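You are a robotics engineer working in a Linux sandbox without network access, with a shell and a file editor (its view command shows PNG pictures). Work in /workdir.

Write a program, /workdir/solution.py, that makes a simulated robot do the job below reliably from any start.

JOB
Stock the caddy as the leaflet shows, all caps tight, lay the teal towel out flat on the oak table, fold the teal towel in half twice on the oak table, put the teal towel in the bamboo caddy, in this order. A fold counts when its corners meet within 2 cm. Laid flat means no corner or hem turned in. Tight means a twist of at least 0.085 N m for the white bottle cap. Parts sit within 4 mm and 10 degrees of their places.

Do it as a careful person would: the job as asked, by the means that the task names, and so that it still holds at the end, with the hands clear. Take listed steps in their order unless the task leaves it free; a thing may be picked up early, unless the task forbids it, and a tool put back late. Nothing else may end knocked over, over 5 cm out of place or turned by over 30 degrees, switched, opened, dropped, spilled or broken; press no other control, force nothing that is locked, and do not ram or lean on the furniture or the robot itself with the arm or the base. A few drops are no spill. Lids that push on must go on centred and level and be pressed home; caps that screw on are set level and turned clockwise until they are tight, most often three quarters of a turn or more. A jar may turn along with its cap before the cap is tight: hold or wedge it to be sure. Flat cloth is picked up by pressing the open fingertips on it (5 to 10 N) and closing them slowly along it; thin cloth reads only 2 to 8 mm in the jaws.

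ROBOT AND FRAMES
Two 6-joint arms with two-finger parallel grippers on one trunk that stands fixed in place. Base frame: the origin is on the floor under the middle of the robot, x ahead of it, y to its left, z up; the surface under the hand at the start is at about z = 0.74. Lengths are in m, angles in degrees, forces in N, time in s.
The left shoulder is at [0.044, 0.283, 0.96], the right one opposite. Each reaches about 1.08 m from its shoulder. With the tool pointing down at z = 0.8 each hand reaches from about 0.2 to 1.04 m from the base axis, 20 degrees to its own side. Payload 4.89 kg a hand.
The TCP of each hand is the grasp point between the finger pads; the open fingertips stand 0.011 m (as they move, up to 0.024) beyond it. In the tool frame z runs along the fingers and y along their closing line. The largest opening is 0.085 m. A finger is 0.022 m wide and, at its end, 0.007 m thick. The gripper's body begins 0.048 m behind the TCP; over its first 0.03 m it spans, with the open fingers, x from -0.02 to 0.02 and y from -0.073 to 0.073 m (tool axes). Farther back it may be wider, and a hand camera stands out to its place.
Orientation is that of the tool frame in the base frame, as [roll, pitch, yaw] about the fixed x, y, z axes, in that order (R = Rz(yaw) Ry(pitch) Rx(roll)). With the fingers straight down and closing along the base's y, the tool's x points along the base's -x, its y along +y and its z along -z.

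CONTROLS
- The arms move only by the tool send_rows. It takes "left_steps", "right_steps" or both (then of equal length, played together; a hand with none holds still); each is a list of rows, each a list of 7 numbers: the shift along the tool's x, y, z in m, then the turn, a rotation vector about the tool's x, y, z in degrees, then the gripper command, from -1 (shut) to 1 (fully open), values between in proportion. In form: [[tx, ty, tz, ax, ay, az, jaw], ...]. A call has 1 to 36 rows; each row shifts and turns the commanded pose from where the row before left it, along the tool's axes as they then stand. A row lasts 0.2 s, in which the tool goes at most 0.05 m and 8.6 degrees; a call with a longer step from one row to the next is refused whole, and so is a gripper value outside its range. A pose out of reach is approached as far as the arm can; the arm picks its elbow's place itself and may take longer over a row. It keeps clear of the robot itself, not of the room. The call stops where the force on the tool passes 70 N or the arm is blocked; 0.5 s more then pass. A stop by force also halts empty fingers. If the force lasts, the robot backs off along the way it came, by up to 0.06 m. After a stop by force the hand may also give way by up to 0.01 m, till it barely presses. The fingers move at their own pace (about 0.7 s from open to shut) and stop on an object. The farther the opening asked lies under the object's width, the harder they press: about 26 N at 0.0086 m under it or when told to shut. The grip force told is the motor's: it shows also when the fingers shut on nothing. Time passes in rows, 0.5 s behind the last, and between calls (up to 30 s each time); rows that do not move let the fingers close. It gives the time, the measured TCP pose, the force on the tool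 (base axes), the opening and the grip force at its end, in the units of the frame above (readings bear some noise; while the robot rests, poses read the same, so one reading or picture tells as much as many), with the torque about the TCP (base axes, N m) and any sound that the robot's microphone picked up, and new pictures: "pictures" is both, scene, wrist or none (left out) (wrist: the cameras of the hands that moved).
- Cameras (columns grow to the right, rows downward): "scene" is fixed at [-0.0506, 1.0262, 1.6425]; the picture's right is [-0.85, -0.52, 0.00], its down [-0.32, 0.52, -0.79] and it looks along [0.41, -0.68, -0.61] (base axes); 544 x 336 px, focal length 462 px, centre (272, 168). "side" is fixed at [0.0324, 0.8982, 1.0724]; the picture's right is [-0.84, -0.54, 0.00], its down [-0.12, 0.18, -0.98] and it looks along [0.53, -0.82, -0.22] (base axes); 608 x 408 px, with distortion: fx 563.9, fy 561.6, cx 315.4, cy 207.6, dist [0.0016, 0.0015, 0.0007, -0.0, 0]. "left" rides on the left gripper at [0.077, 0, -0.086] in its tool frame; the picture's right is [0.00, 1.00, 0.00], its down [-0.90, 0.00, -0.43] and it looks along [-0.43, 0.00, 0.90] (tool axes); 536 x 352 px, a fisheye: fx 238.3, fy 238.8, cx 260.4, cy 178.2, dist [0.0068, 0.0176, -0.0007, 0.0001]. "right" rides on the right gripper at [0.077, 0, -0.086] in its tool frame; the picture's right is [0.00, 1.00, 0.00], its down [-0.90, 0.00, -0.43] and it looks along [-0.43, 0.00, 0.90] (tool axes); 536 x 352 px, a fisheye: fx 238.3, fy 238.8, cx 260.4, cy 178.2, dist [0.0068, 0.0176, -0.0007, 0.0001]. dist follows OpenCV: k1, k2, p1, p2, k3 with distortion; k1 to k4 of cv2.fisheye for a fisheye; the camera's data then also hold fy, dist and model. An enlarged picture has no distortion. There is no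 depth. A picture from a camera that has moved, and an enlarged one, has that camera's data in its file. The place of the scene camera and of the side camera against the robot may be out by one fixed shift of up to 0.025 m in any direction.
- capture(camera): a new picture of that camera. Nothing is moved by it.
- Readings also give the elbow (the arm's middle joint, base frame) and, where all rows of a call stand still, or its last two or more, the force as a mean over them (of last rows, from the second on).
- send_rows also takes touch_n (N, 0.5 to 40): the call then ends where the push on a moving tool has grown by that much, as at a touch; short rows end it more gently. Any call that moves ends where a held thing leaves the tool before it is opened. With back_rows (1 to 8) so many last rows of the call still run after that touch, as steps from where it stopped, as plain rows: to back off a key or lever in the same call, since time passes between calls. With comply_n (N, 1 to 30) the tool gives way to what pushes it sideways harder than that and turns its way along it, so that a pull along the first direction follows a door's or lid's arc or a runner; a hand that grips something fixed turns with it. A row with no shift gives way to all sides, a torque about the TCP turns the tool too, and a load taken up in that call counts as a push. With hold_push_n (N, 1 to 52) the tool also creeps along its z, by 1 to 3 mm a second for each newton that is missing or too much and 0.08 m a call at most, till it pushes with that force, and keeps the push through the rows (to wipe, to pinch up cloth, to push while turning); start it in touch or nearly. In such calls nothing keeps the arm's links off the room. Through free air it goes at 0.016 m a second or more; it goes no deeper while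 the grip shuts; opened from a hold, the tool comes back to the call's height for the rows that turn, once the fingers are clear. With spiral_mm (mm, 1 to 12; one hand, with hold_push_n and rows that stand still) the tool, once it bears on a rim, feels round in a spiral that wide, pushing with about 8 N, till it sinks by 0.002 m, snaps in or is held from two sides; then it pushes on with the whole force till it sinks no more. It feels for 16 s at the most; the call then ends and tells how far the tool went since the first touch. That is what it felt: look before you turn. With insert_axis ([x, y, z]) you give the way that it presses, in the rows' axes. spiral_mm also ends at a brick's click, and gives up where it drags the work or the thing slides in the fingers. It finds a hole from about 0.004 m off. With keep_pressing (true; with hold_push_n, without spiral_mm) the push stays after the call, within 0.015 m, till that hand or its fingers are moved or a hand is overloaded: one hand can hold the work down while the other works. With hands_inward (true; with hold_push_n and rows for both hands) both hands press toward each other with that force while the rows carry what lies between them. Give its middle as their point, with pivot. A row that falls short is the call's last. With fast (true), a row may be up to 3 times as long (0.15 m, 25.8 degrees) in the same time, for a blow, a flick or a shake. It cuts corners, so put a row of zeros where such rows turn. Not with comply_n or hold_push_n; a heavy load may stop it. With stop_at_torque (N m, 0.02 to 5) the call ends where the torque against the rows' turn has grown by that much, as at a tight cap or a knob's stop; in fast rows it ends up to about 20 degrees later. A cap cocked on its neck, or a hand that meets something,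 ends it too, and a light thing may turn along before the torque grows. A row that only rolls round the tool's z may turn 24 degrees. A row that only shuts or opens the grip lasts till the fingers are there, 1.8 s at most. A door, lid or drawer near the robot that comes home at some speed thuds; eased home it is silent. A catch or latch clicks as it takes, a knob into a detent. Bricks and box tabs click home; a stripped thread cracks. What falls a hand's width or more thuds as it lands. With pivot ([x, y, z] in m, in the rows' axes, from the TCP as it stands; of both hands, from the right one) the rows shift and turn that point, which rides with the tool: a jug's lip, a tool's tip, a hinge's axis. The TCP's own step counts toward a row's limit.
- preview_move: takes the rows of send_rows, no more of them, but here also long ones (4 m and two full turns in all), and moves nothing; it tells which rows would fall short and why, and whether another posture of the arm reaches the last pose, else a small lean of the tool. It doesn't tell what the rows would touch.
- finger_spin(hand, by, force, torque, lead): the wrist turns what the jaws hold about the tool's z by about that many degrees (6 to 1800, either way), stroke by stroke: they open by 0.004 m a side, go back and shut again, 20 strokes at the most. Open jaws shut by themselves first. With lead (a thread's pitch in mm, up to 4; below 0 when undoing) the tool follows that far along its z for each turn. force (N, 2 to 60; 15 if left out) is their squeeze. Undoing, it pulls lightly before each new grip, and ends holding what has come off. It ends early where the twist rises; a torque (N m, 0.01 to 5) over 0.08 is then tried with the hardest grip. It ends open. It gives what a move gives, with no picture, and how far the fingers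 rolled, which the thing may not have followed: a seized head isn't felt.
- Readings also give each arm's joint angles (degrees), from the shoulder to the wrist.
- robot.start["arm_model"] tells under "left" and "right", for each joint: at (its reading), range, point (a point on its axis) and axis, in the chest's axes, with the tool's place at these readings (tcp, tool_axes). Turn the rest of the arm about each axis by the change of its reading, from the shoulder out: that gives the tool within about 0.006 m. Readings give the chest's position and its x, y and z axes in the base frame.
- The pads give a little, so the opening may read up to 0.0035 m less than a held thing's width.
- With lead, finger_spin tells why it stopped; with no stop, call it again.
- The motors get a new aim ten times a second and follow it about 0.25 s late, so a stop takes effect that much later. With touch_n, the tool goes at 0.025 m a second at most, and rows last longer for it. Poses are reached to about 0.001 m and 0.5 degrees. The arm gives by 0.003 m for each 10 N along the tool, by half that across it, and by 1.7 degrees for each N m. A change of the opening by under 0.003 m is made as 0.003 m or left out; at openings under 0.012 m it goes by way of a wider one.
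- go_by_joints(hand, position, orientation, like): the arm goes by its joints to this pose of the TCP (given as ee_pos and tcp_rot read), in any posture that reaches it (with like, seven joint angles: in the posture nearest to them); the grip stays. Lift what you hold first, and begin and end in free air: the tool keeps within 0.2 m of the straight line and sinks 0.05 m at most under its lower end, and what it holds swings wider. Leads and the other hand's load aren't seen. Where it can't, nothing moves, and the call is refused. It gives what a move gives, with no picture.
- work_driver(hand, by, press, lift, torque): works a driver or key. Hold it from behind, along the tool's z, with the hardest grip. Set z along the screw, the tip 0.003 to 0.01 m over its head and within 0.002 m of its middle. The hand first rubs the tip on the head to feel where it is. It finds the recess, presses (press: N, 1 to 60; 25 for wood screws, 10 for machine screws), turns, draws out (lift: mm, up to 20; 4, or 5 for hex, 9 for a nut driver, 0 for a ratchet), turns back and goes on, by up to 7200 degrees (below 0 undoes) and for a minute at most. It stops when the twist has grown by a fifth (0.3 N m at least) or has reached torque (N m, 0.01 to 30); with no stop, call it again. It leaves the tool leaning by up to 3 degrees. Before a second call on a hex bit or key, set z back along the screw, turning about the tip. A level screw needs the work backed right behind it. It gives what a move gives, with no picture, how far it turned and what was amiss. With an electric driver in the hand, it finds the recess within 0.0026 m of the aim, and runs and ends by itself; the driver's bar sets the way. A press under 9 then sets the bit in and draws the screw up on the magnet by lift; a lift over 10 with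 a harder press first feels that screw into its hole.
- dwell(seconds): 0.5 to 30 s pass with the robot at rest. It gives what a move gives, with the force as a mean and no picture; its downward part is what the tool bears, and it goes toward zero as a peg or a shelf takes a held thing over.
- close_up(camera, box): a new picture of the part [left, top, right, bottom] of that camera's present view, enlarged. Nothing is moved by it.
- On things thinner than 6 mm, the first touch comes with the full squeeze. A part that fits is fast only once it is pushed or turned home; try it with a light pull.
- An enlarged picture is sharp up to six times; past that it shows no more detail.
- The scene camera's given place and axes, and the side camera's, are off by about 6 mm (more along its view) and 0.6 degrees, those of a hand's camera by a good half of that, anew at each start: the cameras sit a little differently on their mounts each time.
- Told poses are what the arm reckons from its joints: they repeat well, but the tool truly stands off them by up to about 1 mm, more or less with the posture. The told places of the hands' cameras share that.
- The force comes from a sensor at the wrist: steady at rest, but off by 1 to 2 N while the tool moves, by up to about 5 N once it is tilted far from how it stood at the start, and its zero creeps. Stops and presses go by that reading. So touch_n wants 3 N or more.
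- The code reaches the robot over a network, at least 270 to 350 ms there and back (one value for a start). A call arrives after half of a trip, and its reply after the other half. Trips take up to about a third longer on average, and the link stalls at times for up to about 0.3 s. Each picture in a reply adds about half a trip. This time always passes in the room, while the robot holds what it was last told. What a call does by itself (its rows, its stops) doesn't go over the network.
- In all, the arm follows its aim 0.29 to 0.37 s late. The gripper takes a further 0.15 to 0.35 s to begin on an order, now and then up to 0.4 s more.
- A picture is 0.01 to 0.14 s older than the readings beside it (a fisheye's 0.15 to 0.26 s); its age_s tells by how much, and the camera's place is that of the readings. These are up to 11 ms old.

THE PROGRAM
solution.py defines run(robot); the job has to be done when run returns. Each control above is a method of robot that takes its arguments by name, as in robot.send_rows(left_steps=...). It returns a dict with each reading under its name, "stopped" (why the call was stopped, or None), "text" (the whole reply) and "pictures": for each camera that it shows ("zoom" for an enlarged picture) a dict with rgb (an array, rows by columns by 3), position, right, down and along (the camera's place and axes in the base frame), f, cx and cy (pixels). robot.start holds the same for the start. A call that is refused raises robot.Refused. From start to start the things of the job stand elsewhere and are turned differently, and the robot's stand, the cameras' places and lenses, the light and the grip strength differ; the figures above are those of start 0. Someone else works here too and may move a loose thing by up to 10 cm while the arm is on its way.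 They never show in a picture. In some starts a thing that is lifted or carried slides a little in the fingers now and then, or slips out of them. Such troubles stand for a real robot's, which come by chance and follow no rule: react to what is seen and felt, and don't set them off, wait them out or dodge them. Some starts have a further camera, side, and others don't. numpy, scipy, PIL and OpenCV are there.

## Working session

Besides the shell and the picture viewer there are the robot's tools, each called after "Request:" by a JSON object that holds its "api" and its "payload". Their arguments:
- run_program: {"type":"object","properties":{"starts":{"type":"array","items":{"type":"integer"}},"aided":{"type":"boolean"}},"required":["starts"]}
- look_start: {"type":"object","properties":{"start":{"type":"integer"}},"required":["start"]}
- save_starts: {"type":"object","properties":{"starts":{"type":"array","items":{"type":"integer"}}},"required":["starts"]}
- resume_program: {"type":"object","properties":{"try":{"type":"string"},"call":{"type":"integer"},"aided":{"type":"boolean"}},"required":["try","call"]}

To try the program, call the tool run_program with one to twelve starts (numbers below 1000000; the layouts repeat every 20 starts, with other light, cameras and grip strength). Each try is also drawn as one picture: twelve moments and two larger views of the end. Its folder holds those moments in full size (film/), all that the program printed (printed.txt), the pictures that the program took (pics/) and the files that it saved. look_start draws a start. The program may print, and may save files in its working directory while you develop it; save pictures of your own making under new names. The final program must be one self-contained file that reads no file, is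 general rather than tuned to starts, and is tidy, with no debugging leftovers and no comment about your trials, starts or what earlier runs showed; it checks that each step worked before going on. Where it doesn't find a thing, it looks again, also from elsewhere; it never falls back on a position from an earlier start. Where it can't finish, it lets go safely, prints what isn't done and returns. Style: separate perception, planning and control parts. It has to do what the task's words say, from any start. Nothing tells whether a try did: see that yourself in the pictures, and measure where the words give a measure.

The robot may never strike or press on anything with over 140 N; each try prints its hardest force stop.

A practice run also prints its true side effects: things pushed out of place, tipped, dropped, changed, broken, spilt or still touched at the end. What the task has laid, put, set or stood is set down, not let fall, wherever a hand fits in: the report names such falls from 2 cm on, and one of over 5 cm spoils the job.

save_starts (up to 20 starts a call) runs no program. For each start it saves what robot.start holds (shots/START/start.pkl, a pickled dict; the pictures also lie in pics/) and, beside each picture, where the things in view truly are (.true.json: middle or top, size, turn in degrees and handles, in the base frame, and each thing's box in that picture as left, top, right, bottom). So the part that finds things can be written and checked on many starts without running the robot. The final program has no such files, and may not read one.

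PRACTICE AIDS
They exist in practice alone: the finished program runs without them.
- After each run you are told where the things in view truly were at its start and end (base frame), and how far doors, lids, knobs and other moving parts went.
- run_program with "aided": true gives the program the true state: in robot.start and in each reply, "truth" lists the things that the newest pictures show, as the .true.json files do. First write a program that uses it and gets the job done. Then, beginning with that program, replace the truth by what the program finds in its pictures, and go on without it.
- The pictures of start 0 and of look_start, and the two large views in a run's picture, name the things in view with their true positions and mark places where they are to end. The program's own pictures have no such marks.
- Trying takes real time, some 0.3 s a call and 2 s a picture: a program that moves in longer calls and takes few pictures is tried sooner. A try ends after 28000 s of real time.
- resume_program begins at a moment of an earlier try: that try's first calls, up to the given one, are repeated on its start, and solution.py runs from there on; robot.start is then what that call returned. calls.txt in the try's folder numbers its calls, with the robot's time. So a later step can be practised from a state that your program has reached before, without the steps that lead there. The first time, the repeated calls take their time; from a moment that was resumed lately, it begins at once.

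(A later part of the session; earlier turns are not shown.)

```bash
cd /workdir && cat src/i_stock.py src/f_plan.py
```

```text
# ======================================================================================
# The job: looking round
# ======================================================================================

PARKED = {"left": (vec(0.45, 0.42, 1.08), downward()), "right": (vec(0.45, -0.45, 1.08), downward())}
SURVEY_Z = TABLE_Z + 0.34
SURVEY_STOPS = [((0.62, 0.10), (0.62, -0.45)), ((0.62, 0.42), (0.62, -0.22)),
                ((0.38, 0.42), (0.40, -0.22)), ((0.38, 0.10), (0.40, -0.45))]
FURTHER_STOPS = [((0.50, 0.58), (0.50, -0.30)), ((0.72, 0.28), (0.45, -0.45)),
                 ((0.50, 0.25), (0.50, -0.55)), ((0.50, -0.10), (0.50, -0.55))]
SEARCH_GRID = Grid((0.16, -0.40), (0.95, 0.72), 0.002)


def persist(step, tries, recover):
    """Runs the step until it works, recovering after each setback."""
    for left in reversed(range(tries)):
        try:
            return step()
        except Setback as setback:
            print("setback:", setback)
            if not left:
                raise
            recover()


def tour(rig, stops, hands=("left",)):
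    """Views from over the table."""
    views = []
    for stop in stops:
        goals = {hand: (vec(xy, SURVEY_Z), downward()) for hand, xy in zip(("left", "right"), stop)}
        rig.travel(goals, opening=0.085)
        views += [rig.look(hand) for hand in hands]
    return views


def calibrate(rig, hand, views, caddy, over, yaws):
    """Fits the camera's mount and the caddy to these views and to close ones from several sides."""
    for yaw in yaws:
        rig.travel({hand: (over, downward(yaw))}, opening=0.085, settle=1)
        views = views + [rig.look(hand)]
    return fit_caddy(views, caddy, calibrate=True, windows=(0.008, 0.006, 0.004, 0.003, 0.002))


def find_caddy(rig, views, standing=()):
    for stops in (None, FURTHER_STOPS):
        views = views + tour(rig, stops) if stops else views
        rough = search_caddy(views, Grid((0.15, -0.35), (0.95, 0.70), 0.003))
        caddy, share = fit_caddy(views, rough, standing, windows=(0.012, 0.008, 0.005))
        if share > 0.3:
            return caddy
    raise Setback("the caddy was not found")


def refit_caddy(scene, view, held=()):
    """Measures where the caddy stands now; gives how far that is from where it was thought to be."""
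    standing = scene.others() + list(held)
    caddy, share = fit_caddy([view], scene.caddy, standing, windows=(0.005, 0.003, 0.002))
    if share < 0.45:
        rough = search_caddy([view], Grid.around(scene.caddy.middle, 0.3, 0.003))
        caddy, share = fit_caddy([view], rough, standing)
    if share < 0.45:
        raise Setback("the caddy is not in view")
    shift = dist(caddy.pocket(BRUSH), scene.caddy.pocket(BRUSH)) + dist(caddy.middle, scene.caddy.middle)
    if shift > 0.004:
        for part in filter(scene.in_caddy, scene.feet):
            local = scene.caddy.axes @ (scene.feet[part][:2] - scene.caddy.middle)
            scene.feet[part] = vec(caddy.place(local), scene.feet[part][2])
    scene.caddy = caddy
    return shift


def best_place(scene, views, part, grid, good):
    """The foot of the best match for the part on the table, if it is good or stands well out from the next."""
    allowed = scene.caddy.gap(grid.xy) > part.radius - 0.004
    for other, foot in scene.others(part):
        allowed &= dist(grid.xy, foot[:2]) > other.radius + part.radius - 0.004
    (mark, foot), (next_mark, _), *_ = search_part(views, part, grid, allowed, scene.others(part)) + [(0, None)] * 2
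    return foot if mark > np.clip(next_mark + 0.2, 0.48, good) else None


def find_part(rig, scene, part, views):
    """Finds the part in these views, or else from other places."""
    for stops, good in ((None, 0.68), (FURTHER_STOPS, 0.62)):
        views = views + tour(rig, stops) if stops else views
        foot = best_place(scene, views, part, SEARCH_GRID, good)
        if foot is not None:
            scene.feet[part] = foot
            return
    raise Setback(f"the {part.name} was not found")


def find_towel(rig, views=()):
    for stops in (None, SURVEY_STOPS, FURTHER_STOPS):
        views = tour(rig, stops, ("left", "right")) if stops else views
        place = rough_towel_place(views) if views else None
        if place is not None:
            return place
    raise Setback("the towel was not found")


def survey(rig):
    """Calibrates the hands' cameras on the caddy, and finds the parts, the towel and the free table."""
    views = tour(rig, SURVEY_STOPS, ("left", "right"))
    left, right = views[::2], views[1::2]
    caddy = find_caddy(rig, left)
    rig.travel({"left": PARKED["left"]})
    over_tray = caddy.place(TRAY[0]) + 0.06 * unit(SHOULDERS["right"] - caddy.middle)
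    _, right_share = calibrate(rig, "right", right, caddy, vec(over_tray, TRAVEL_Z + 0.03), (0, 90))
    rig.travel({"right": PARKED["right"]})
    caddy, share = calibrate(rig, "left", left, caddy, vec(caddy.place((0.09, 0)), TRAVEL_Z + 0.01), (-90, 0, 90))
    if min(share, right_share) < 0.45:
        raise Setback("the caddy's edges did not fit")
    scene = Scene(caddy, towel=find_towel(rig, right))
    for part in (BOTTLE, JAR, BRUSH) + CLOSURES:
        find_part(rig, scene, part, left)
    scene.table = TableMap(views, scene.others())
    return scene


# ======================================================================================
# The job: stocking the caddy, with the left hand
# ======================================================================================

class Stocker:
    hand = "left"

    def __init__(self, rig, scene):
        self.rig, self.scene = rig, scene
        self.hold = None

    def go(self, *poses, **options):
        self.rig.move({self.hand: list(poses)}, **options)

    def feel(self, position, force, **options):
        """Moves gently; tells whether the hand got there without a touch."""
        return self.rig.try_move({self.hand: [(position, None)]}, touch_n=force, **options)

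    @property
    def held_foot(self):
        return self.rig.position(self.hand) + self.rig.axes(self.hand) @ self.hold.foot

    # ---- keeping track of things that may have been moved

    def refit_caddy(self, view):
        return refit_caddy(self.scene, view, [(self.hold.part, self.held_foot)] if self.hold else [])

    def refit_part(self, view, part, least):
        """Measures where the part stands now; gives how far that is from where it was thought to be."""
        before, standing = self.scene.feet[part], self.scene.others(part)
        foot = fit_part([view], part, before, 0.005, standing)
        mark = likeness(view, part, foot, standing) or 0
        if mark < 0.5:
            elsewhere = best_place(self.scene, [view], part, Grid.around(before, 0.14, 0.002), 0.6)
            if elsewhere is not None:
                foot = elsewhere
            elif mark < least:
                find_part(self.rig, self.scene, part, tour(self.rig, SURVEY_STOPS))
                return np.inf
        self.scene.feet[part] = foot
        return dist(foot, before)

    # ---- taking, carrying and setting down

    def choose_grasp(self, part):
        foot = self.scene.feet[part]
        for pitch in (0, 15, 25, 35):
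            for yaw in grasp_options(self.scene, part, foot, pitch)[:3]:
                position, axes = grasp_pose(part, foot, yaw, pitch)
                if self.rig.reaches({self.hand: [self.rig.raised(self.hand, TRAVEL_Z),
                                                 (at_height(position, TRAVEL_Z + 0.02), axes),
                                                 (position - vec(0, 0, 0.004), None)]}):
                    return yaw, pitch
        raise Setback(f"there is no way to take the {part.name}")

    def approach(self, part):
        """Brings the open fingers right over the part, wherever it stands by then."""
        for _ in range(5):
            yaw, pitch = self.choose_grasp(part)
            position, axes = grasp_pose(part, self.scene.feet[part], yaw, pitch)
            self.rig.travel({self.hand: (at_height(position, TRAVEL_Z + 0.01), axes)}, opening=approach_opening(part))
            if self.refit_part(self.rig.look(self.hand), part, 0.36) > 0.006:
                continue
            position, _ = grasp_pose(part, self.scene.feet[part], yaw, pitch)
            low = self.scene.feet[part][2] + part.height + 0.036
            self.go((at_height(position, low), axes), step=0.025, settle=1)
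            if self.refit_part(self.rig.look(self.hand), part, 0.26) < 0.006:
                return yaw, pitch
        raise Setback(f"the {part.name} did not stay in its place")

    def grasp(self, part):
        rig = self.rig
        yaw, pitch = self.approach(part)
        foot = self.scene.feet[part]
        if not self.feel(grasp_pose(part, foot, yaw, pitch)[0], 5):
            raise Setback(f"the fingers met something on the way to the {part.name}")
        rig.grip([self.hand], 0.0)
        if abs(rig.width(self.hand) - part.grip_width) > 0.005:
            raise Setback(f"the fingers did not close on the {part.name}")
        view = rig.look(self.hand)
        self.hold = Hold(part, (foot - view.tool_pos) @ view.tool_rot * (1, 0, 1), pitch)
        self.hold_as_seen = fit_hold(view, self.hold, 0.003, 0)
        self.hold_width = rig.width(self.hand)
        del self.scene.feet[part]

    def take(self, part):
        """Takes the part with the hand upright; one that stands too near for that is first moved outward."""
        self.grasp(part)
        if self.hold.pitch:
            self.set_aside()
            self.grasp(part)

    def carry(self, goal, yaw):
        """Brings the held part over the goal, no higher than it must go, and looks at its seat in the jaws."""
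        start, start_yaw = self.held_foot, yaw_of(self.rig.axes(self.hand))
        height = carrying_height(self.scene, self.hold, start, start_yaw, goal, yaw)
        self.go(self.hold.pose_for(at_height(start, height), start_yaw), step=0.025)
        self.go(self.hold.pose_for(at_height(goal, height), yaw), step=0.03, settle=1)
        return self.check_hold()

    def check_hold(self):
        view = self.rig.look(self.hand)
        if self.rig.width(self.hand) < self.hold_width - 0.006:
            raise Setback(f"the {self.hold.part.name} left the fingers")
        seen = fit_hold(view, self.hold_as_seen, 0.012, 15)
        return view

    def let_go(self, rise=True):
        """Opens the fingers a little and draws them straight up."""
        part, foot = self.hold.part, self.held_foot
        self.rig.grip([self.hand], part.grip_width + 0.014)
        self.hold = None
        self.scene.feet[part] = foot
        if rise:
            self.go(self.rig.raised(self.hand, max(TRAVEL_Z, foot[2] + part.height + 0.05)), step=0.03)

    def set_aside(self):
        part = self.hold.part
        spot = spare_place(self.scene, part, self.held_foot)
        yaw = placing_yaw(self.scene, self.hold, spot)
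        self.carry(spot, yaw)
        self.feel(self.hold.pose_for(spot, yaw)[0], 5)
        self.let_go()
        self.scene.feet[part][2] = TABLE_Z

    def recover(self):
        """Frees the hand, setting down what it holds, and finds again what it lost."""
        rig = self.rig
        if self.hold and rig.width(self.hand) > self.hold_width - 0.006:
            self.set_aside()
        elif rig.aims[self.hand] == 0:
            rig.grip([self.hand], min(rig.width(self.hand) + 0.02, 0.085))
        self.hold = None
        self.go(rig.raised(self.hand, TRAVEL_Z + 0.02))
        for part in BODIES + CLOSURES:
            if part not in self.scene.feet:
                find_part(rig, self.scene, part, tour(rig, SURVEY_STOPS))

    # ---- the bodies

    def carry_to_pocket(self):
        for _ in range(3):
            goal = vec(self.scene.caddy.pocket(self.hold.part), CADDY_FLOOR_Z)
            yaw = placing_yaw(self.scene, self.hold, goal)
            if self.refit_caddy(self.carry(goal, yaw)) < 0.006:
                return vec(self.scene.caddy.pocket(self.hold.part), CADDY_FLOOR_Z), yaw
        raise Setback("the caddy did not stay in its place")

    def stand(self, body):
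        """Stands the body in its pocket."""
        if self.scene.in_caddy(body):
            return
        self.take(body)
        goal, yaw = self.carry_to_pocket()
        self.go(self.hold.pose_for(at_height(goal, self.held_foot[2]), yaw), step=0.02, settle=1)
        floor = self.hold.pose_for(goal, yaw)[0]
        if not self.feel(floor, 4) and self.held_foot[2] > CADDY_TOP_Z - 0.008:
            self.rig.press([self.hand], 8, spiral_mm=4)
            if self.held_foot[2] < CADDY_TOP_Z - 0.003:
                self.feel(at_height(self.rig.position(self.hand), floor[2]), 8)
        if self.held_foot[2] > CADDY_FLOOR_Z + 0.012:
            raise Setback(f"the {body.name} did not go into its pocket")
        self.let_go()
        self.scene.feet[body] = goal
        view = self.rig.look(self.hand)
        foot = fit_part([view], body, goal, 0.004, self.scene.others(body))
        if (likeness(view, body, foot, self.scene.others(body)) or 0) < 0.3:
            del self.scene.feet[body]
            raise Setback(f"the {body.name} is not in its pocket")
        self.scene.feet[body] = foot

    # ---- the closures

    def carry_to_body(self):
        """Brings the held closure over its body, measured from where the closure does not hide it."""
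        closure = self.hold.part
        body, seat = SEATS[closure]
        for _ in range(3):
            foot = self.scene.feet[body]
            yaw = placing_yaw(self.scene, self.hold, foot + vec(0, 0, seat), skip=(body,))
            view = self.carry(foot + vec(0.045 * heading(yaw), body.height + 0.01), yaw)
            if self.refit_caddy(view) < 0.006:
                standing = self.scene.others(body) + [(closure, self.held_foot)]
                foot = self.scene.feet[body] = fit_part([view], body, self.scene.feet[body], 0.003, standing)
                height = max(self.held_foot[2], foot[2] + body.height + 0.01)
                self.go(self.hold.pose_for(at_height(foot, height), yaw), step=0.02, settle=1)
                return foot + vec(0, 0, seat), yaw
        raise Setback("the caddy did not stay in its place")

    def press_top(self, closure, force):
        """Presses on the closure with the shut fingertips; gives how far its top stands over where it belongs."""
        body, seat = SEATS[closure]
        home = self.scene.feet[body] + vec(0, 0, seat + closure.height + tip_length(0))
        self.rig.grip([self.hand], 0.0)
        self.go((home + vec(0, 0, 0.022), downward(yaw_of(self.rig.axes(self.hand)))), step=0.025)
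        self.feel(home - vec(0, 0, 0.006), 4)
        self.rig.press([self.hand], force)
        proud = self.rig.position(self.hand)[2] - home[2]
        self.go(self.rig.raised(self.hand, TRAVEL_Z + 0.01), step=0.03)
        return proud

    def set_on(self, closure):
        self.take(closure)
        seat, yaw = self.carry_to_body()
        self.feel(self.hold.pose_for(seat, yaw)[0], 4)
        self.rig.press([self.hand], 8)
        if self.held_foot[2] > seat[2] + 0.005:
            self.rig.press([self.hand], 8, spiral_mm=3)
        if self.held_foot[2] > seat[2] + 0.005:
            raise Setback(f"the {closure.name} did not go onto its body")
        self.rig.press([self.hand], 15)
        self.let_go()
        self.scene.feet[closure] = seat

    def push_on(self, closure):
        """Sets the closure on its body and presses it home."""
        if not self.scene.in_caddy(closure):
            self.set_on(closure)
        proud = self.press_top(closure, 28)
        if proud > 0.003:
            proud = self.press_top(closure, 40)
        if abs(proud) > 0.003:
            del self.scene.feet[closure]
            raise Setback(f"the {closure.name} is not home")

    # ---- the screw cap

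    def regrip_cap(self, yaw, z):
        """Opens the fingers round the cap, turns them back and closes them over the pocket's middle."""
        position = at_height(self.scene.caddy.pocket(BOTTLE), z)
        self.rig.grip([self.hand], CAP.grip_width + 0.014)
        self.go((position + vec(0, 0, 0.007), downward(yaw)), step=0.01, spin=8.5)
        self.go((position, None), settle=1)
        self.rig.grip([self.hand], 0.0)
        if abs(self.rig.width(self.hand) - CAP.grip_width) > 0.004:
            raise Setback("the fingers did not close on the cap")

    def start_cap(self):
        """Sets the cap level on the neck and turns it into the thread."""
        self.take(CAP)
        seat, yaw = self.carry_to_body()
        self.feel(self.hold.pose_for(seat + vec(0, 0, 0.006), yaw)[0], 4)
        self.rig.press([self.hand], 8)
        if self.held_foot[2] > seat[2] + 0.009:
            self.rig.press([self.hand], 8, spiral_mm=3)
        if self.held_foot[2] > seat[2] + 0.009:
            raise Setback("the cap did not go onto the neck")
        self.rig.roll(self.hand, yaw + 125, 8, hold_push_n=8, stop_at_torque=0.06)
        self.let_go(rise=False)
        self.scene.feet[CAP] = seat

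    def tighten_cap(self):
        """Runs the cap down, then twists it tight. Pressing on it wedges the bottle, so that it does not turn along.

        Under that push the fingers creep down the cap, so each hard twist is short and begins with a new grip.
        """
        rig = self.rig
        grip_z = self.scene.feet[CAP][2] + CAP.grip_height + 0.002
        for stroke in range(4):
            self.regrip_cap(110, grip_z + 0.002 * (stroke == 0))
            rig.roll(self.hand, 230, 8, hold_push_n=8, stop_at_torque=0.06)
            if rig.stopped:
                break
        for push in (20, 20, 22, 22, 24, 24):
            self.regrip_cap(100, grip_z)
            rig.press([self.hand], push, rows=2)
            rig.roll(self.hand, 36, 2, hold_push_n=push, stop_at_torque=CAP_TWIST)
            off_shoulder = rig.position(self.hand)[2] > grip_z - 0.006
            if "torque" in (rig.stopped or "") and off_shoulder:
                return
        raise Setback("the cap did not get tight")

    def screw_on(self):
        if self.scene.in_caddy(CAP):
            self.rig.travel({self.hand: (self.scene.feet[CAP] + vec(0, 0, 0.04), downward())}, opening=0.04)
        else:
            self.start_cap()
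        self.tighten_cap()
        self.rig.grip([self.hand], CAP.grip_width + 0.014)
        self.go(self.rig.raised(self.hand, TRAVEL_Z), step=0.03)
        if abs(self.press_top(CAP, 5)) > 0.002:
            raise Setback("the cap is not right down")

    def stock(self):
        for body in BODIES:
            persist(lambda: self.stand(body), 4, self.recover)
        for closure in (COVER, LID):
            persist(lambda: self.push_on(closure), 4, self.recover)
        persist(self.screw_on, 3, self.recover)


# ======================================================================================
# Planning: the parts
# ======================================================================================

SHOULDERS = {"left": np.array([0.06, 0.42]), "right": np.array([0.06, -0.42])}
TRAVEL_Z = TABLE_Z + 0.17   # the empty hand clears everything on and in the caddy


@dataclass
class Scene:
    """What is known of the table. `feet` holds the parts that are not in the hand."""
    caddy: Caddy
    table: TableMap = None
    towel: np.ndarray = None
    feet: dict = field(default_factory=dict)

    def others(self, *parts):
        return [(part, foot) for part, foot in self.feet.items() if part not in parts]

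    def in_caddy(self, part):
        return part in self.feet and self.caddy.gap(self.feet[part][:2]) == 0

    def clearance(self, points, skip=()):
        """The least gap between the points and the things, all but the parts in `skip`."""
        xy, z = points[..., :2], points[..., 2]
        grid = self.table.grid
        over_clutter = (z - grid.read(self.table.heights, xy)) / 3
        gaps = [np.hypot(self.caddy.gap(xy), np.maximum(z - CADDY_TOP_Z, 0)),
                np.maximum(grid.read(self.table.thing_gap, xy), over_clutter)]
        for part, foot in self.others(*skip):
            aside = dist(xy, foot[:2]) - part.radius
            gaps.append(np.hypot(np.maximum(aside, 0), np.maximum(z - foot[2] - part.height, 0)))
        return np.min(gaps)


def hand_points(opening):
    """Points on the outside of the fingers, the gripper's body and the camera, in the tool's frame."""
    half, tip = opening / 2, tip_length(opening)
    knuckle = max(0.062, half + 0.031)
    sections = [(0.011, half + 0.008, tip), (0.011, half + 0.012, tip - 0.02), (0.013, half + 0.018, tip - 0.04),
                (0.02, knuckle, -0.048), (0.02, knuckle, -0.078), (0.02, 0.03, -0.05), (0.04, 0.04, -0.09),
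                (0.05, 0.05, -0.2)]
    points = [(sx * x, sy * y, z) for x, y, z in sections for sx in (-1, 0, 1) for sy in (-1, 1)]
    points += [(x, y, -0.068) for x in (0.05, 0.075, 0.10) for y in (-0.025, 0, 0.025)]
    return np.array(points)


def approach_opening(part):
    return min(part.grip_width + 0.024, 0.084)


def grasp_pose(part, foot, yaw, pitch):
    """The tool's pose whose pads meet the part where an upright hand's would."""
    axes = downward(yaw, pitch)
    pad = tip_length(part.grip_width) - 0.008
    lift = part.grip_height - pad + 0.008 * np.sin(np.radians(pitch))
    return foot + vec(0, 0, lift) - pad * axes[:, 2], axes


def grasp_options(scene, part, foot, pitch):
    """Yaws at which to take the part with this pitch, the roomiest and handiest first."""
    points = hand_points(approach_opening(part))
    handy = bearing(foot[:2] - SHOULDERS["left"]) if pitch else 0.0
    options = []
    for yaw in np.arange(-120, 121, 7.5):
        position, axes = grasp_pose(part, foot, yaw, pitch)
        room = scene.clearance(position + points @ axes.T, skip=(part,))
        if room > 0.002 and abs(wrap(yaw - handy)) <= (60 if pitch else 120):
            options.append((min(room, 0.022) - 0.006 * abs(wrap(yaw - handy)) / 90, yaw))
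    return [yaw for _, yaw in sorted(options, reverse=True)]


def placing_yaw(scene, hold, foot, skip=()):
    """The yaw at which the hand has the most room to set the held part down there and let go."""
    points = hand_points(hold.part.grip_width + 0.014)

    def merit(yaw):
        position, axes = hold.pose_for(foot, yaw)
        return min(scene.clearance(position + points @ axes.T, skip), 0.022) - 0.002 * abs(yaw) / 90

    yaws = wrap(scene.caddy.yaw + np.arange(0, 360, 90.0))
    return max(yaws[np.abs(yaws) < 125], key=merit)


def carrying_height(scene, hold, start, start_yaw, goal, goal_yaw):
    """The least height of its foot at which the held part and the hand pass over everything on their way."""
    hand = hand_points(hold.part.grip_width)
    rim = at_height(hold.part.radius * heading(np.arange(0, 360, 30)), 0)
    points = []
    for share in np.linspace(0, 1, 30):
        foot = at_height(start + share * (goal - start), 0)
        position, axes = hold.pose_for(foot, start_yaw + share * (goal_yaw - start_yaw))
        points += [position + hand @ axes.T, foot + rim]
    for height in np.arange(max(start[2], goal[2]) + 0.015, TABLE_Z + 0.135, 0.005):
        if scene.clearance(np.vstack(points) + vec(0, 0, height)) >= 0.0145:
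            return height
    return TABLE_Z + 0.135


def spare_place(scene, part, near):
    """A free place on the table, well within the left hand's reach, to set the part down for a new grip."""
    grid = scene.table.grid
    room = np.min([scene.table.thing_gap, scene.table.edge_gap, scene.caddy.gap(grid.xy)]
                  + [dist(grid.xy, foot[:2]) - other.radius for other, foot in scene.others(part)], axis=0)
    reach = dist(grid.xy, SHOULDERS["left"])
    merit = np.minimum(room - part.radius, 0.05) - 0.05 * dist(grid.xy, near[:2])
    merit[(reach < 0.33) | (reach > 0.7) | (grid.xy[..., 1] < -0.12)] = -1
    return at_height(grid.xy.reshape(-1, 2)[merit.argmax()], TABLE_Z)
```

```bash
cd /workdir && cat src/b_see.py src/c_parts.py src/d_table.py src/e_towel.py
```

```text
# ======================================================================================
# Perception: pictures
# ======================================================================================

OAK_TINT = np.array([-0.22, -0.33])   # log(G/R), log(B/G) of the table top in neutral light


def ramp(value, zero, one):
    return np.clip((value - zero) / (one - zero), 0.0, 1.0)


def picture_axes(picture):
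    axes = np.array([picture["right"], picture["down"], picture["along"]], float).T
    return Rotation.from_matrix(axes).as_matrix()


class Mount:
    """Where a hand's camera sits: as told, and its error (shift, turn), both in the camera's axes."""

    def __init__(self, picture, tool_pos):
        self.lever = (np.asarray(picture["position"], float) - tool_pos) @ picture_axes(picture)
        self.error = np.zeros(6)


class View:
    """A hand camera's picture, placed by the tool's pose and the camera's mount."""

    def __init__(self, picture, tool_pos, tool_rot, opening, mount, cast=None):
        self.picture, self.mount, self.told_axes = picture, mount, picture_axes(picture)
        self.tool_pos, self.tool_rot, self.opening = tool_pos, tool_rot, opening
        self.fisheye = picture.get("model") == "fisheye"
        rgb = picture["rgb"].astype(np.float32)
        self.rgb = cv2.GaussianBlur(rgb, (0, 0), 0.6 if self.fisheye else 1.2)
        self.cast = self._colour_cast() if cast is None else cast

    def _colour_cast(self):
        log = np.log(self.rgb[::4, ::4].reshape(-1, 3) + 4)
        tint = np.diff(log[log[:, 1] > 4.0], axis=1) - OAK_TINT
        cast = np.zeros(2)
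        for window in (0.16, 0.10, 0.07):
            wood = tint[np.linalg.norm(tint - cast, axis=1) < window]
            if len(wood) > 200:
                cast = np.median(wood, axis=0)
        return cast

    @property
    def position(self):
        return self.tool_pos + self.told_axes @ (self.mount.lever + self.mount.error[:3])

    def with_tool_at(self, position, axes):
        """This picture as if taken from another pose; what the hand holds looks the same from there."""
        view = copy.copy(self)
        view.told_axes = axes @ self.tool_rot.T @ self.told_axes
        view.tool_pos, view.tool_rot = position, axes
        return view

    def project(self, points):
        axes = self.told_axes @ Rotation.from_rotvec(self.mount.error[3:]).as_matrix()
        x, y, z = np.moveaxis((points - self.position) @ axes, -1, 0)
        lens = self.picture
        if self.fisheye:
            r = np.hypot(x, y) + 1e-12
            angle = np.arctan2(r, z)
            scale = angle * np.polyval([*lens["dist"][::-1], 1.0], angle ** 2) / r
        else:
            scale = 1 / np.maximum(z, 1e-6)
        return np.stack([lens["f"] * x * scale + lens["cx"] - 0.5,
                         lens.get("fy", lens["f"]) * y * scale + lens["cy"] - 0.5], -1)

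    def pixel_size(self, points):
        """The length that the finest detail of the picture spans at these points."""
        return dist(points, self.position) / self.picture["f"] * (1.0 if self.fisheye else 2.0)

    def sees(self, points):
        """Whether the points are in the picture and not behind the hand's own fingers."""
        pixel = self.project(points)
        size = np.array(self.rgb.shape[1::-1])
        seen = np.all((pixel > 3) & (pixel < size - 4), axis=-1)
        if self.fisheye:
            seen &= dist(pixel, size / 2) < 0.47 * size[0]
        eye = (self.position - self.tool_pos) @ self.tool_rot
        ray = (points - self.position) @ self.tool_rot
        for side in (0.012, -0.012):
            share = (side - eye[0]) / np.minimum(ray[..., 0], -1e-9)
            outward = np.abs(eye[1] + share * ray[..., 1]) - self.opening / 2
            back = tip_length(self.opening) + 0.003 - (eye[2] + share * ray[..., 2])
            finger = (outward > -0.003) & (back > 0) & (outward < 0.014 + 1.2 * back)
            seen &= ~((share < 1) & (finger | (back > 0.07)))
        return seen

    def sample(self, points):
        pixel = self.project(points).astype(np.float32)
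        flat = pixel.reshape(-1, 2)
        flat = np.pad(flat, ((0, -len(flat) % 1024), (0, 0))).reshape(-1, 1024, 2)
        rgb = cv2.remap(self.rgb, flat, None, cv2.INTER_LINEAR, borderMode=cv2.BORDER_REPLICATE)
        return rgb.reshape(-1, 3)[:pixel.size // 2].reshape(pixel.shape[:-1] + (3,))

    def tint(self, rgb):
        return np.diff(np.log(rgb + 4), axis=-1) - self.cast

    def contrast(self, points, normals):
        """The colour steps against the normals at points (places, trials, 3), as shares of each place's brightness."""
        step = normals * self.pixel_size(points)[..., None]
        inner, outer = self.sample(points - step), self.sample(points + step)
        return (inner - outer) / (0.5 * (inner + outer).mean((1, 2), keepdims=True) + 20)


# ======================================================================================
# Perception: the caddy, and the cameras' mounts
# ======================================================================================

def robust_fit(misfit, values, scale, pull):
    """Least squares that discounts errors beyond `scale`; `pull` draws each value toward zero."""
    for _ in range(4):
        error = misfit(values)
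        slopes = np.stack([(misfit(values + step) - error) * 100 for step in np.eye(len(values)) / 100], -1)
        weighted = slopes.T / (1 + (error / scale) ** 2)
        stiffness = weighted @ slopes + np.diag(pull + 1e-6)
        values = values - np.linalg.solve(stiffness, weighted @ error + pull * values)
    return values


def caddy_edges(spacing):
    """Points on the borders of the caddy's top face, and the directions in which that face ends."""
    points, normals = [], []
    for (middle, half), sense in [(CADDY_BODY, 1), (TRAY, -1)] + [(p, -1) for p in POCKETS.values()]:
        for side in np.array([(1, 0), (0, 1), (-1, 0), (0, -1)], float):
            span = abs(left_of(side) @ half) - 0.004
            for along in np.linspace(-span, span, max(3, int(2 * span / spacing))):
                points.append(middle + side * half + along * left_of(side))
                normals.append(sense * side)
    return np.array(points), np.array(normals)


def search_caddy(views, grid):
    """The caddy's rough pose: where the brightness steps at its height match its edges best."""
    slope, count = np.zeros(grid.shape + (2,)), np.zeros(grid.shape)
    points = at_height(grid.xy, CADDY_TOP_Z)
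    for view in views:
        rgb = view.sample(points)
        tint = view.tint(rgb) - OAK_TINT
        wooden = ndimage.binary_erosion((tint[..., 1] < 0.12) & (np.abs(tint[..., 0]) < 0.25), iterations=2)
        shade = np.log(rgb.mean(-1) + 10)
        steps = np.stack([ndimage.gaussian_filter(shade, 1.2, order=o) for o in ((1, 0), (0, 1))], -1)
        seen = view.sees(points)
        slope += np.clip(steps, -0.06, 0.06) * (seen & wooden)[..., None]
        count += seen
    slope = (slope / np.maximum(count, 1)[..., None]).astype(np.float32)
    edge_points, edge_normals = caddy_edges(0.004)
    reach = int(0.185 / grid.cell)
    best_score, best = -1.0, None
    for yaw in np.arange(-180, 180, 3.0):
        axes = Caddy(np.zeros(2), yaw).axes
        cells = np.rint(edge_points @ axes / grid.cell).astype(int) + reach
        kernel = np.zeros((2 * reach + 1, 2 * reach + 1, 2), np.float32)
        np.add.at(kernel, tuple(cells.T), -edge_normals @ axes)
        score = sum(cv2.filter2D(slope[..., k], -1, kernel[..., k], borderType=cv2.BORDER_CONSTANT)
                    for k in (0, 1))
        if score.max() > best_score:
            best_score, best = score.max(), Caddy(grid.xy.reshape(-1, 2)[score.argmax()], yaw)
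    return best


def measure_caddy_edges(view, caddy, window, standing):
    """Edges found near those of the model: model points, pixels, picture normals and weights."""
    local, outward = caddy_edges(0.004)
    points = at_height(caddy.place(local), CADDY_TOP_Z)
    normals = at_height(outward @ caddy.axes, 0)
    seen = view.sees(points - window * normals) & view.sees(points + window * normals)
    for part, foot in standing:
        seen &= ~hidden_by(part, foot, view.position, points, margin=0.004)
    shifts = np.linspace(-window, window, 41)
    line = points[:, None] + shifts[:, None] * normals[:, None]
    step = view.contrast(line, normals[:, None]).mean(-1)
    peak = step.argmax(1)
    strength = step.max(1)
    good = seen & (peak > 0) & (peak < len(shifts) - 1) & (strength > 0.04)
    crest = np.maximum(step - 0.8 * strength[:, None], 0) * (np.abs(np.arange(41) - peak[:, None]) <= 6)
    found = points + normals * (crest @ shifts / (crest.sum(1) + 1e-9))[:, None]
    pixels = view.project(found)
    across = left_of(unit(view.project(found + 0.001 * np.cross(normals, (0, 0, 1))) - pixels))
    return local[good], pixels[good], across[good], ramp(strength[good], 0.0, 0.2), seen.sum()


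def fit_caddy(views, caddy, standing=(), calibrate=False, windows=(0.006, 0.003, 0.002)):
    """Refines the caddy's pose and, if asked, the camera's mount. Also gives the share of edges that fit."""
    mount = views[0].mount
    prior = np.array([0.004, 0.004, 0.006, 0.007, 0.007, 0.007])

    def apply(values):
        if calibrate:
            mount.error = values[3:] * prior
        return Caddy(values[:2] / 100, values[2])

    def misfit(values):
        trial = apply(values)
        errors = [weight * np.sum((view.project(at_height(trial.place(local), CADDY_TOP_Z)) - pixels) * across, -1)
                  for view, (local, pixels, across, weight, _) in zip(views, edges)]
        return np.concatenate(errors)

    values = vec(caddy.middle * 100, caddy.yaw, mount.error / prior if calibrate else [])
    for window in windows:
        edges = [measure_caddy_edges(view, apply(values), window, standing) for view in views]
        if sum(len(found[0]) for found in edges) < 20:
            return caddy, 0.0
        values = robust_fit(misfit, values, scale=0.4, pull=vec(0, 0, 0, np.full(len(values) - 3, 1.0)))
    share = np.sum(np.abs(misfit(values)) < 0.6) / sum(found[-1] for found in edges)
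    return apply(values), share


# ======================================================================================
# Perception: the parts
# ======================================================================================

def hidden_by(part, foot, eye, points, margin=0.0):
    """Whether the upright part, grown by the margin, stands between the eye and the points."""
    radii, heights = np.array(part.profile).T
    levels = np.linspace(0, part.height, 40)
    share = (foot[2] + levels - eye[2]) / (points[:, 2:] - eye[2])
    crossing = eye[:2] + share[..., None] * (points[:, None, :2] - eye[:2])
    return np.any((share < 0.998) & (dist(crossing, foot[:2]) < np.interp(levels, heights, radii) + margin), axis=1)


def part_edges(part, foot, eye):
    """Points on the visible rims and flanks of the upright part, and the directions across them."""
    toward, reach = bearing(eye[:2] - foot[:2]), dist(eye[:2], foot[:2])
    points, tangents, outward = [], [], []
    for radius, height in [part.profile[k] for k in part.rims]:
        radial = heading(np.arange(0, 360, 7.5))
        points += list(at_height(radius * radial, height))
        tangents += list(at_height(left_of(radial), 0))
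        outward += list(at_height(radial, 0))
    for (r0, z0), (r1, z1) in zip(part.profile, part.profile[1:]):
        for z in np.arange(z0 + 0.0015, z1 - 0.001, 0.002):
            flare = (r1 - r0) / (z1 - z0)
            radius = r0 + flare * (z - z0)
            cosine = (radius + flare * (eye[2] - foot[2] - z)) / reach
            if abs(cosine) < 1:
                for radial in heading(toward + np.degrees(np.arccos(cosine)) * np.array([-1, 1])):
                    points.append(vec(radius * radial, z))
                    tangents.append(vec(flare * radial, 1))
                    outward.append(vec(radial, 0))
    points = foot + np.array(points)
    normals = unit(np.cross(tangents, points - eye))
    normals *= np.sign(np.sum(normals * outward, -1, keepdims=True))
    visible = ~hidden_by(part, foot, eye, points, margin=-0.0004)
    return points[visible], normals[visible]


def seen_edges(view, part, foot, standing):
    points, normals = part_edges(part, foot, view.position)
    seen = view.sees(points)
    for other, other_foot in standing:
        seen &= ~hidden_by(other, other_foot, view.position, points, margin=0.002)
    return points[seen], normals[seen]


def edge_support(view, points, normals, shifts):
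    """For each shift of an outline, the sum of the edge strengths along it."""
    if not len(points):
        return np.zeros(len(shifts))
    step = np.linalg.norm(view.contrast(points[:, None] + shifts, normals[:, None]), axis=-1)
    return np.sum(step / (step.max(1, keepdims=True) + 0.12), axis=0)


def colour_match(view, part, rgb):
    tolerance = 0.07 + 0.2 * np.hypot(*part.tint)
    return ramp(dist(view.tint(rgb), part.tint), 1.6 * tolerance, 0.8 * tolerance) * (rgb.max(-1) > 25)


def agreement(steps, floor):
    """How far the steps across an outline all point the same way, from 0 to 1."""
    return np.linalg.norm(np.mean(steps / (np.linalg.norm(steps, axis=-1, keepdims=True) + floor), axis=0))


def likeness(view, part, foot, standing=(), least=0.6):
    """How well the picture shows the part at this place, from 0 to 1; None where that place is hidden."""
    radius, height = part.profile[part.face]
    radial = at_height(heading(np.arange(0, 360, 10)), 0)
    rim, face = (foot + vec(0, 0, height) + share * radius * radial for share in (1.0, 0.6))
    seen = view.sees(rim)
    for other, other_foot in standing:
        seen &= ~hidden_by(other, other_foot, view.position, rim)
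    points, normals = seen_edges(view, part, foot, standing)
    if seen.mean() < least or len(points) < 20:
        return None
    pixel = normals * view.pixel_size(points)[:, None]
    steps = view.contrast(points[:, None] + np.arange(-3, 4)[:, None] * pixel[:, None], normals[:, None])
    strength = np.linalg.norm(steps, axis=-1)
    crest = strength[:, 2:5].max(1)
    edges = np.mean(ramp(crest, 0.03, 0.09) * ramp(crest / (strength.max(1) + 1e-6), 0.6, 0.95))
    closed = agreement(view.contrast(rim[seen, None], radial[seen, None])[:, 0], 0.04)
    beyond = 2 * (points + 0.0015 * normals) - view.position
    outer = ~hidden_by(part, foot, view.position, beyond)
    if part.tinted and outer.sum() > 10:
        inside, outside = (view.tint(view.sample((points + k * pixel)[outer])) for k in (-2, 2))
        closed = max(closed, agreement(inside - outside, 0.03))
    return np.sqrt(edges * colour_match(view, part, view.sample(face[seen])).mean()) * closed


def fit_part(views, part, foot, window, standing=()):
    """The part's foot, within the window round a guess, that the pictures' edges support best."""
    for half, cells in ((window, 8), (window / 4, 5), (window / 16, 4)):
        shifts = at_height(Grid.around((0, 0), half, half / cells).xy.reshape(-1, 2), 0)
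        support = sum(edge_support(view, *seen_edges(view, part, foot, standing), shifts) for view in views)
        foot = foot + shifts[support.argmax()] * (support.max() > 0)
    return foot


def fit_hold(view, hold, shift, tilt):
    """The held part's seat in the jaws, which may have slid along the pads or turned between them."""
    origin = np.zeros(3)
    for share in (1.0, 0.3, 0.08):
        steps = np.linspace(-share, share, 11)
        upright = view.with_tool_at(*hold.pose_for(origin, 0))
        points, normals = seen_edges(upright, hold.part, origin, ())
        trials = [Hold(hold.part, (hold.foot + shift * vec(x, 0, z)) @ turn((0, 1, 0), tilt * t), hold.pitch + tilt * t)
                  for t in (steps if tilt else (0,)) for x in steps for z in steps]
        local = (points @ upright.tool_rot)
        moved = np.stack([upright.tool_pos + (trial.foot + local @ turn((0, 1, 0), trial.pitch - hold.pitch))
                          @ upright.tool_rot.T for trial in trials], 1)
        hold = trials[edge_support(upright, points, normals, moved - points[:, None]).argmax()]
    return hold


def hold_likeness(view, hold):
    return likeness(view.with_tool_at(*hold.pose_for(np.zeros(3), 0)), hold.part, np.zeros(3), least=0.25) or 0.0


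def face_response(view, part, grid, foot_z):
    """How much each cell looks like the middle of the part's top face, and whether the view can tell."""
    radius, height = part.profile[part.face]
    points = at_height(grid.xy, foot_z + height)
    rgb = view.sample(points)
    log = np.log(rgb + 20)
    slopes = [ndimage.gaussian_filter(log, (0.8, 0.8, 0), order=order) for order in ((1, 0, 0), (0, 1, 0))]
    size = np.sqrt(sum((slope ** 2).sum(-1, keepdims=True) for slope in slopes)) + 0.04
    offsets = grid.offsets(radius + grid.cell)
    ring = np.maximum(0, 1 - np.abs(np.linalg.norm(offsets, axis=-1) - radius) / grid.cell)
    kernel = (unit(offsets) * ring[..., None] / ring.sum()).astype(np.float32)
    rim = np.linalg.norm(sum(cv2.filter2D(slopes[k] / size, -1, kernel[..., k]) for k in (0, 1)), axis=-1)
    colour = grid.ring_mean(colour_match(view, part, rgb), 0, 0.75 * radius)
    return rim * colour, grid.ring_mean(view.sees(points), 0, radius) > 0.8


def search_part(views, part, grid, allowed, standing=(), foot_z=TABLE_Z):
    """Places where the part may stand, with their likeness, the best first."""
    responses, seen = map(np.array, zip(*(face_response(view, part, grid, foot_z) for view in views)))
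    score = allowed * (responses * seen).sum(0) / (seen.sum(0) + 0.5)
    found = []
    for _ in range(6):
        xy = grid.xy.reshape(-1, 2)[score.argmax()]
        if score.max() > 0.05:
            score[dist(grid.xy, xy) < 0.015] = 0
            foot = fit_part(views, part, at_height(xy, foot_z), 0.004, standing)
            marks = [m for m in (likeness(view, part, foot, standing) for view in views) if m is not None]
            found.append((sum(marks) / max(len(marks), min(len(views), 1.5)), foot))
    return sorted(found, key=lambda item: -item[0])
# ======================================================================================
# Perception: the free table
# ======================================================================================

def towel_coloured(view, rgb):
    green, blue = np.moveaxis(view.tint(rgb), -1, 0)
    return (green > 0.14) & (blue < 0.04 + 0.05 * green) & (blue > -0.3) & (rgb.max(-1) > 20)


def largest_region(mask):
    labels, count = ndimage.label(mask)
    return labels == 1 + np.argmax(np.bincount(labels.ravel(), minlength=2)[1:]) if count else mask


class TableMap:
    """Where the table top is, and where other things stand on it. Wood and the towel count as free."""

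    def __init__(self, views, ignore):
        self.grid = grid = Grid((0.05, -0.95), (1.15, 0.90), 0.005)
        points = at_height(grid.xy, TABLE_Z)
        bare, soft, count = np.zeros((3,) + grid.shape)
        for view in views:
            rgb, seen = view.sample(points), view.sees(points)
            tint = view.tint(rgb)
            depth = tint @ OAK_TINT / (OAK_TINT @ OAK_TINT)
            wood = seen & (depth > 0.55) & (depth < 1.4) & (np.abs(cross2(tint, unit(OAK_TINT))) < 0.08)
            if wood.any():
                bare += wood & (rgb[..., 1] > 0.45 * np.median(rgb[wood, 1]))
            soft += seen & towel_coloured(view, rgb)
            count += seen
        free = (bare > 0.34 * count) | ndimage.binary_dilation(soft > 0.5 * count, iterations=2)
        for part, foot in ignore:
            free |= dist(grid.xy, foot[:2]) < part.radius + 0.3 * part.height + 0.01
        free = largest_region(ndimage.binary_opening(ndimage.median_filter(free, 3), iterations=2))
        hull = cv2.convexHull(np.argwhere(free)[:, ::-1].astype(np.int32))
        top = cv2.fillConvexPoly(np.zeros(grid.shape, np.uint8), hull, 1) > 0
        self.edge_gap = ndimage.distance_transform_edt(top) * grid.cell - 0.012
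        behind = grid.xy[..., 0] > grid.xy[top, 0].mean()
        taken = ndimage.binary_opening((top | behind) & ~free, iterations=2)
        self.thing_gap = ndimage.distance_transform_edt(~taken) * grid.cell
        # Heights are unknown: a thing is taken to rise as steeply as a standing leaflet.
        inside = ndimage.distance_transform_edt(taken, sampling=(1, 3)) * grid.cell
        self.heights = TABLE_Z + taken * np.minimum(0.015 + 2.8 * inside, 0.27)
# ======================================================================================
# Perception: the towel
# ======================================================================================

@dataclass
class Corner:
    """A bend of the towel's outline, where two lines along it meet."""
    index: int
    point: np.ndarray
    doubt: float   # 0 for a sharp right angle between straight hems; about 1 and more for a mere bulge


def fitted_line(points):
    middle = points.mean(0)
    direction = np.linalg.svd(points - middle, full_matrices=False)[2][0]
    return middle, direction * np.sign(direction @ (points[-1] - points[0]))


def crossing(line, other):
    return line[0] + line[1] * cross2(other[0] - line[0], other[1]) / (cross2(line[1], other[1]) + 1e-9)


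class Outline:
    """The towel's outline from above, anticlockwise.

    `whole` tells whether all of it was in view; `roughness` is high where hems or ridges show well inside it.
    """
    spacing = 0.002

    def __init__(self, view, middle, half, z):
        grid = Grid.around(middle, half, 0.001)
        cells = at_height(grid.xy, z)
        seen = view.sees(cells)
        rgb = view.sample(cells)
        mask = largest_region(ndimage.binary_opening(seen & towel_coloured(view, rgb), iterations=2))
        if mask.sum() < 500:
            raise Setback("the towel is not in view")
        self.whole = not np.any(mask & ~ndimage.binary_erosion(seen, iterations=4))
        contours, _ = cv2.findContours(mask.T.astype(np.uint8), cv2.RETR_EXTERNAL, cv2.CHAIN_APPROX_NONE)
        loop = ndimage.gaussian_filter1d(grid.low + contours[0][::-1, 0] * grid.cell, 1.5, axis=0, mode="wrap")
        along = vec(0, np.cumsum(dist(loop[1:], loop[:-1])))
        steps = np.arange(0, along[-1], self.spacing)
        self.points = np.stack([np.interp(steps, along, axis) for axis in loop.T], -1)
        self.middle = grid.xy[mask].mean(0)
        depth = ndimage.distance_transform_edt(ndimage.binary_fill_holes(mask)) * grid.cell
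        inner = depth >= min(0.025, depth.max() / 2)
        shade = np.log(rgb[..., 1:].mean(-1) + 5)
        lines = np.abs(ndimage.gaussian_filter(shade, 1.5) - ndimage.gaussian_filter(shade, 4))
        self.inner, self.roughness = grid.xy[inner][::50], np.percentile(lines[inner], 97)
        self.area = cross2(self.points, np.roll(self.points, -1, 0)).sum() / 2
        self.corners = self._corners()

    def stretch(self, index, start, end):
        """The points between these distances along the outline from a given one, in that order."""
        count = int(abs(end - start) / self.spacing) + 1
        return self.points[np.rint(index + np.linspace(start, end, count) / self.spacing).astype(int) % len(self.points)]

    def turning(self, near, far):
        """At each point, the angle by which the outline turns between stretches before and behind it."""
        near, far = round(near / self.spacing), round(far / self.spacing)
        before = np.roll(self.points, near, 0) - np.roll(self.points, far, 0)
        behind = np.roll(self.points, -far, 0) - np.roll(self.points, -near, 0)
        return wrap(bearing(behind) - bearing(before))

    def _corners(self):
        bend, close, wide = self.turning(0, 0.024), self.turning(0.004, 0.016), self.turning(0.006, 0.036)
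        corners = []
        for index in np.flatnonzero((bend > 35) & (bend >= ndimage.maximum_filter1d(bend, 21, mode="wrap"))):
            point = crossing(*(fitted_line(self.stretch(index, 0.006 * way, 0.030 * way)) for way in (-1, 1)))
            blunt = dist(point, self.points[index])
            doubt = (abs(close[index] - 88) + abs(wide[index] - 90)) / 60 + ramp(blunt, 0.004, 0.012) / 2
            corners.append(Corner(index, point if blunt < 0.006 else self.points[index], doubt))
        return corners

    def flat_corners(self):
        """The four corners if the towel lies flat, with nothing turned in; else None."""
        corners = sorted(sorted(self.corners, key=lambda c: c.doubt)[:4], key=lambda c: c.index)
        points = np.array([corner.point for corner in corners])
        if len(corners) < 4 or max(corner.doubt for corner in corners) > 0.5 or self.area < 0.94 * TOWEL_SIDE ** 2:
            return None
        return points if dist(points, np.roll(points, 1, 0)).min() > 0.95 * TOWEL_SIDE else None

    def box(self, toward):
        """The corners of a folded towel, where lines along its four sides meet, anticlockwise.

        The side from the first to the second corner faces most nearly the given way.
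        """
        angle = cv2.minAreaRect(self.points.astype(np.float32) * 1000)[2]
        lines = []
        for normal in heading(bearing(toward) + wrap(angle - bearing(toward), 90) + np.arange(-90, 270, 90)):
            out, along = self.points @ normal, self.points @ left_of(normal)
            share = (along - along.min()) / np.ptp(along)
            lines.append(fitted_line(self.points[(out > out.mean()) & (np.abs(share - 0.5) < 0.35)]))
        return np.array([crossing(lines[k], lines[(k + 1) % 4]) for k in range(4)])


@dataclass(frozen=True)
class Fold:
    """What the towel's outline is like when a fold has come out right."""
    name: str
    thickness: float
    width: tuple     # least and most
    length: tuple

    def fits(self, outline, box):
        sides = dist(box, np.roll(box, -1, 0))
        limits = np.array([self.width, self.length] * 2)
        filled = outline.area / (sides[::2].mean() * sides[1::2].mean())
        return (outline.whole and outline.roughness < 0.032 and 0.95 < filled < 1.06
                and np.all((limits[:, 0] < sides) & (sides < limits[:, 1])))


STRIP = Fold("first fold", 0.01, (0.135, 0.160), (0.280, 0.315))
SQUARE = Fold("second fold", 0.02, (0.135, 0.170), (0.128, 0.168))
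STOWED = Fold("folded towel in the tray", 0.03, (0.135, 0.170), (0.125, 0.168))


def corner_near(view, expected, outward, z):
    """The corner of the cloth that sticks out farthest this way, near where one is expected."""
    corners = [corner.point for corner in Outline(view, expected, 0.07, z).corners
               if dist(corner.point, expected) < 0.05]
    if not corners:
        raise Setback("a corner of the towel is not where it should be")
    return max(corners, key=lambda point: point @ outward)


def rough_towel_place(views):
    """Where most of the towel's colour shows on the table."""
    grid = Grid((0.15, -0.85), (1.0, 0.7), 0.005)
    cells = at_height(grid.xy, TABLE_Z + 0.01)
    votes = sum(view.sees(cells) * (towel_coloured(view, view.sample(cells)) - 0.5) for view in views)
    region = largest_region(ndimage.binary_opening(votes > 0, iterations=2))
    return grid.xy[region].mean(0) if region.sum() * grid.cell ** 2 > 0.006 else None
```

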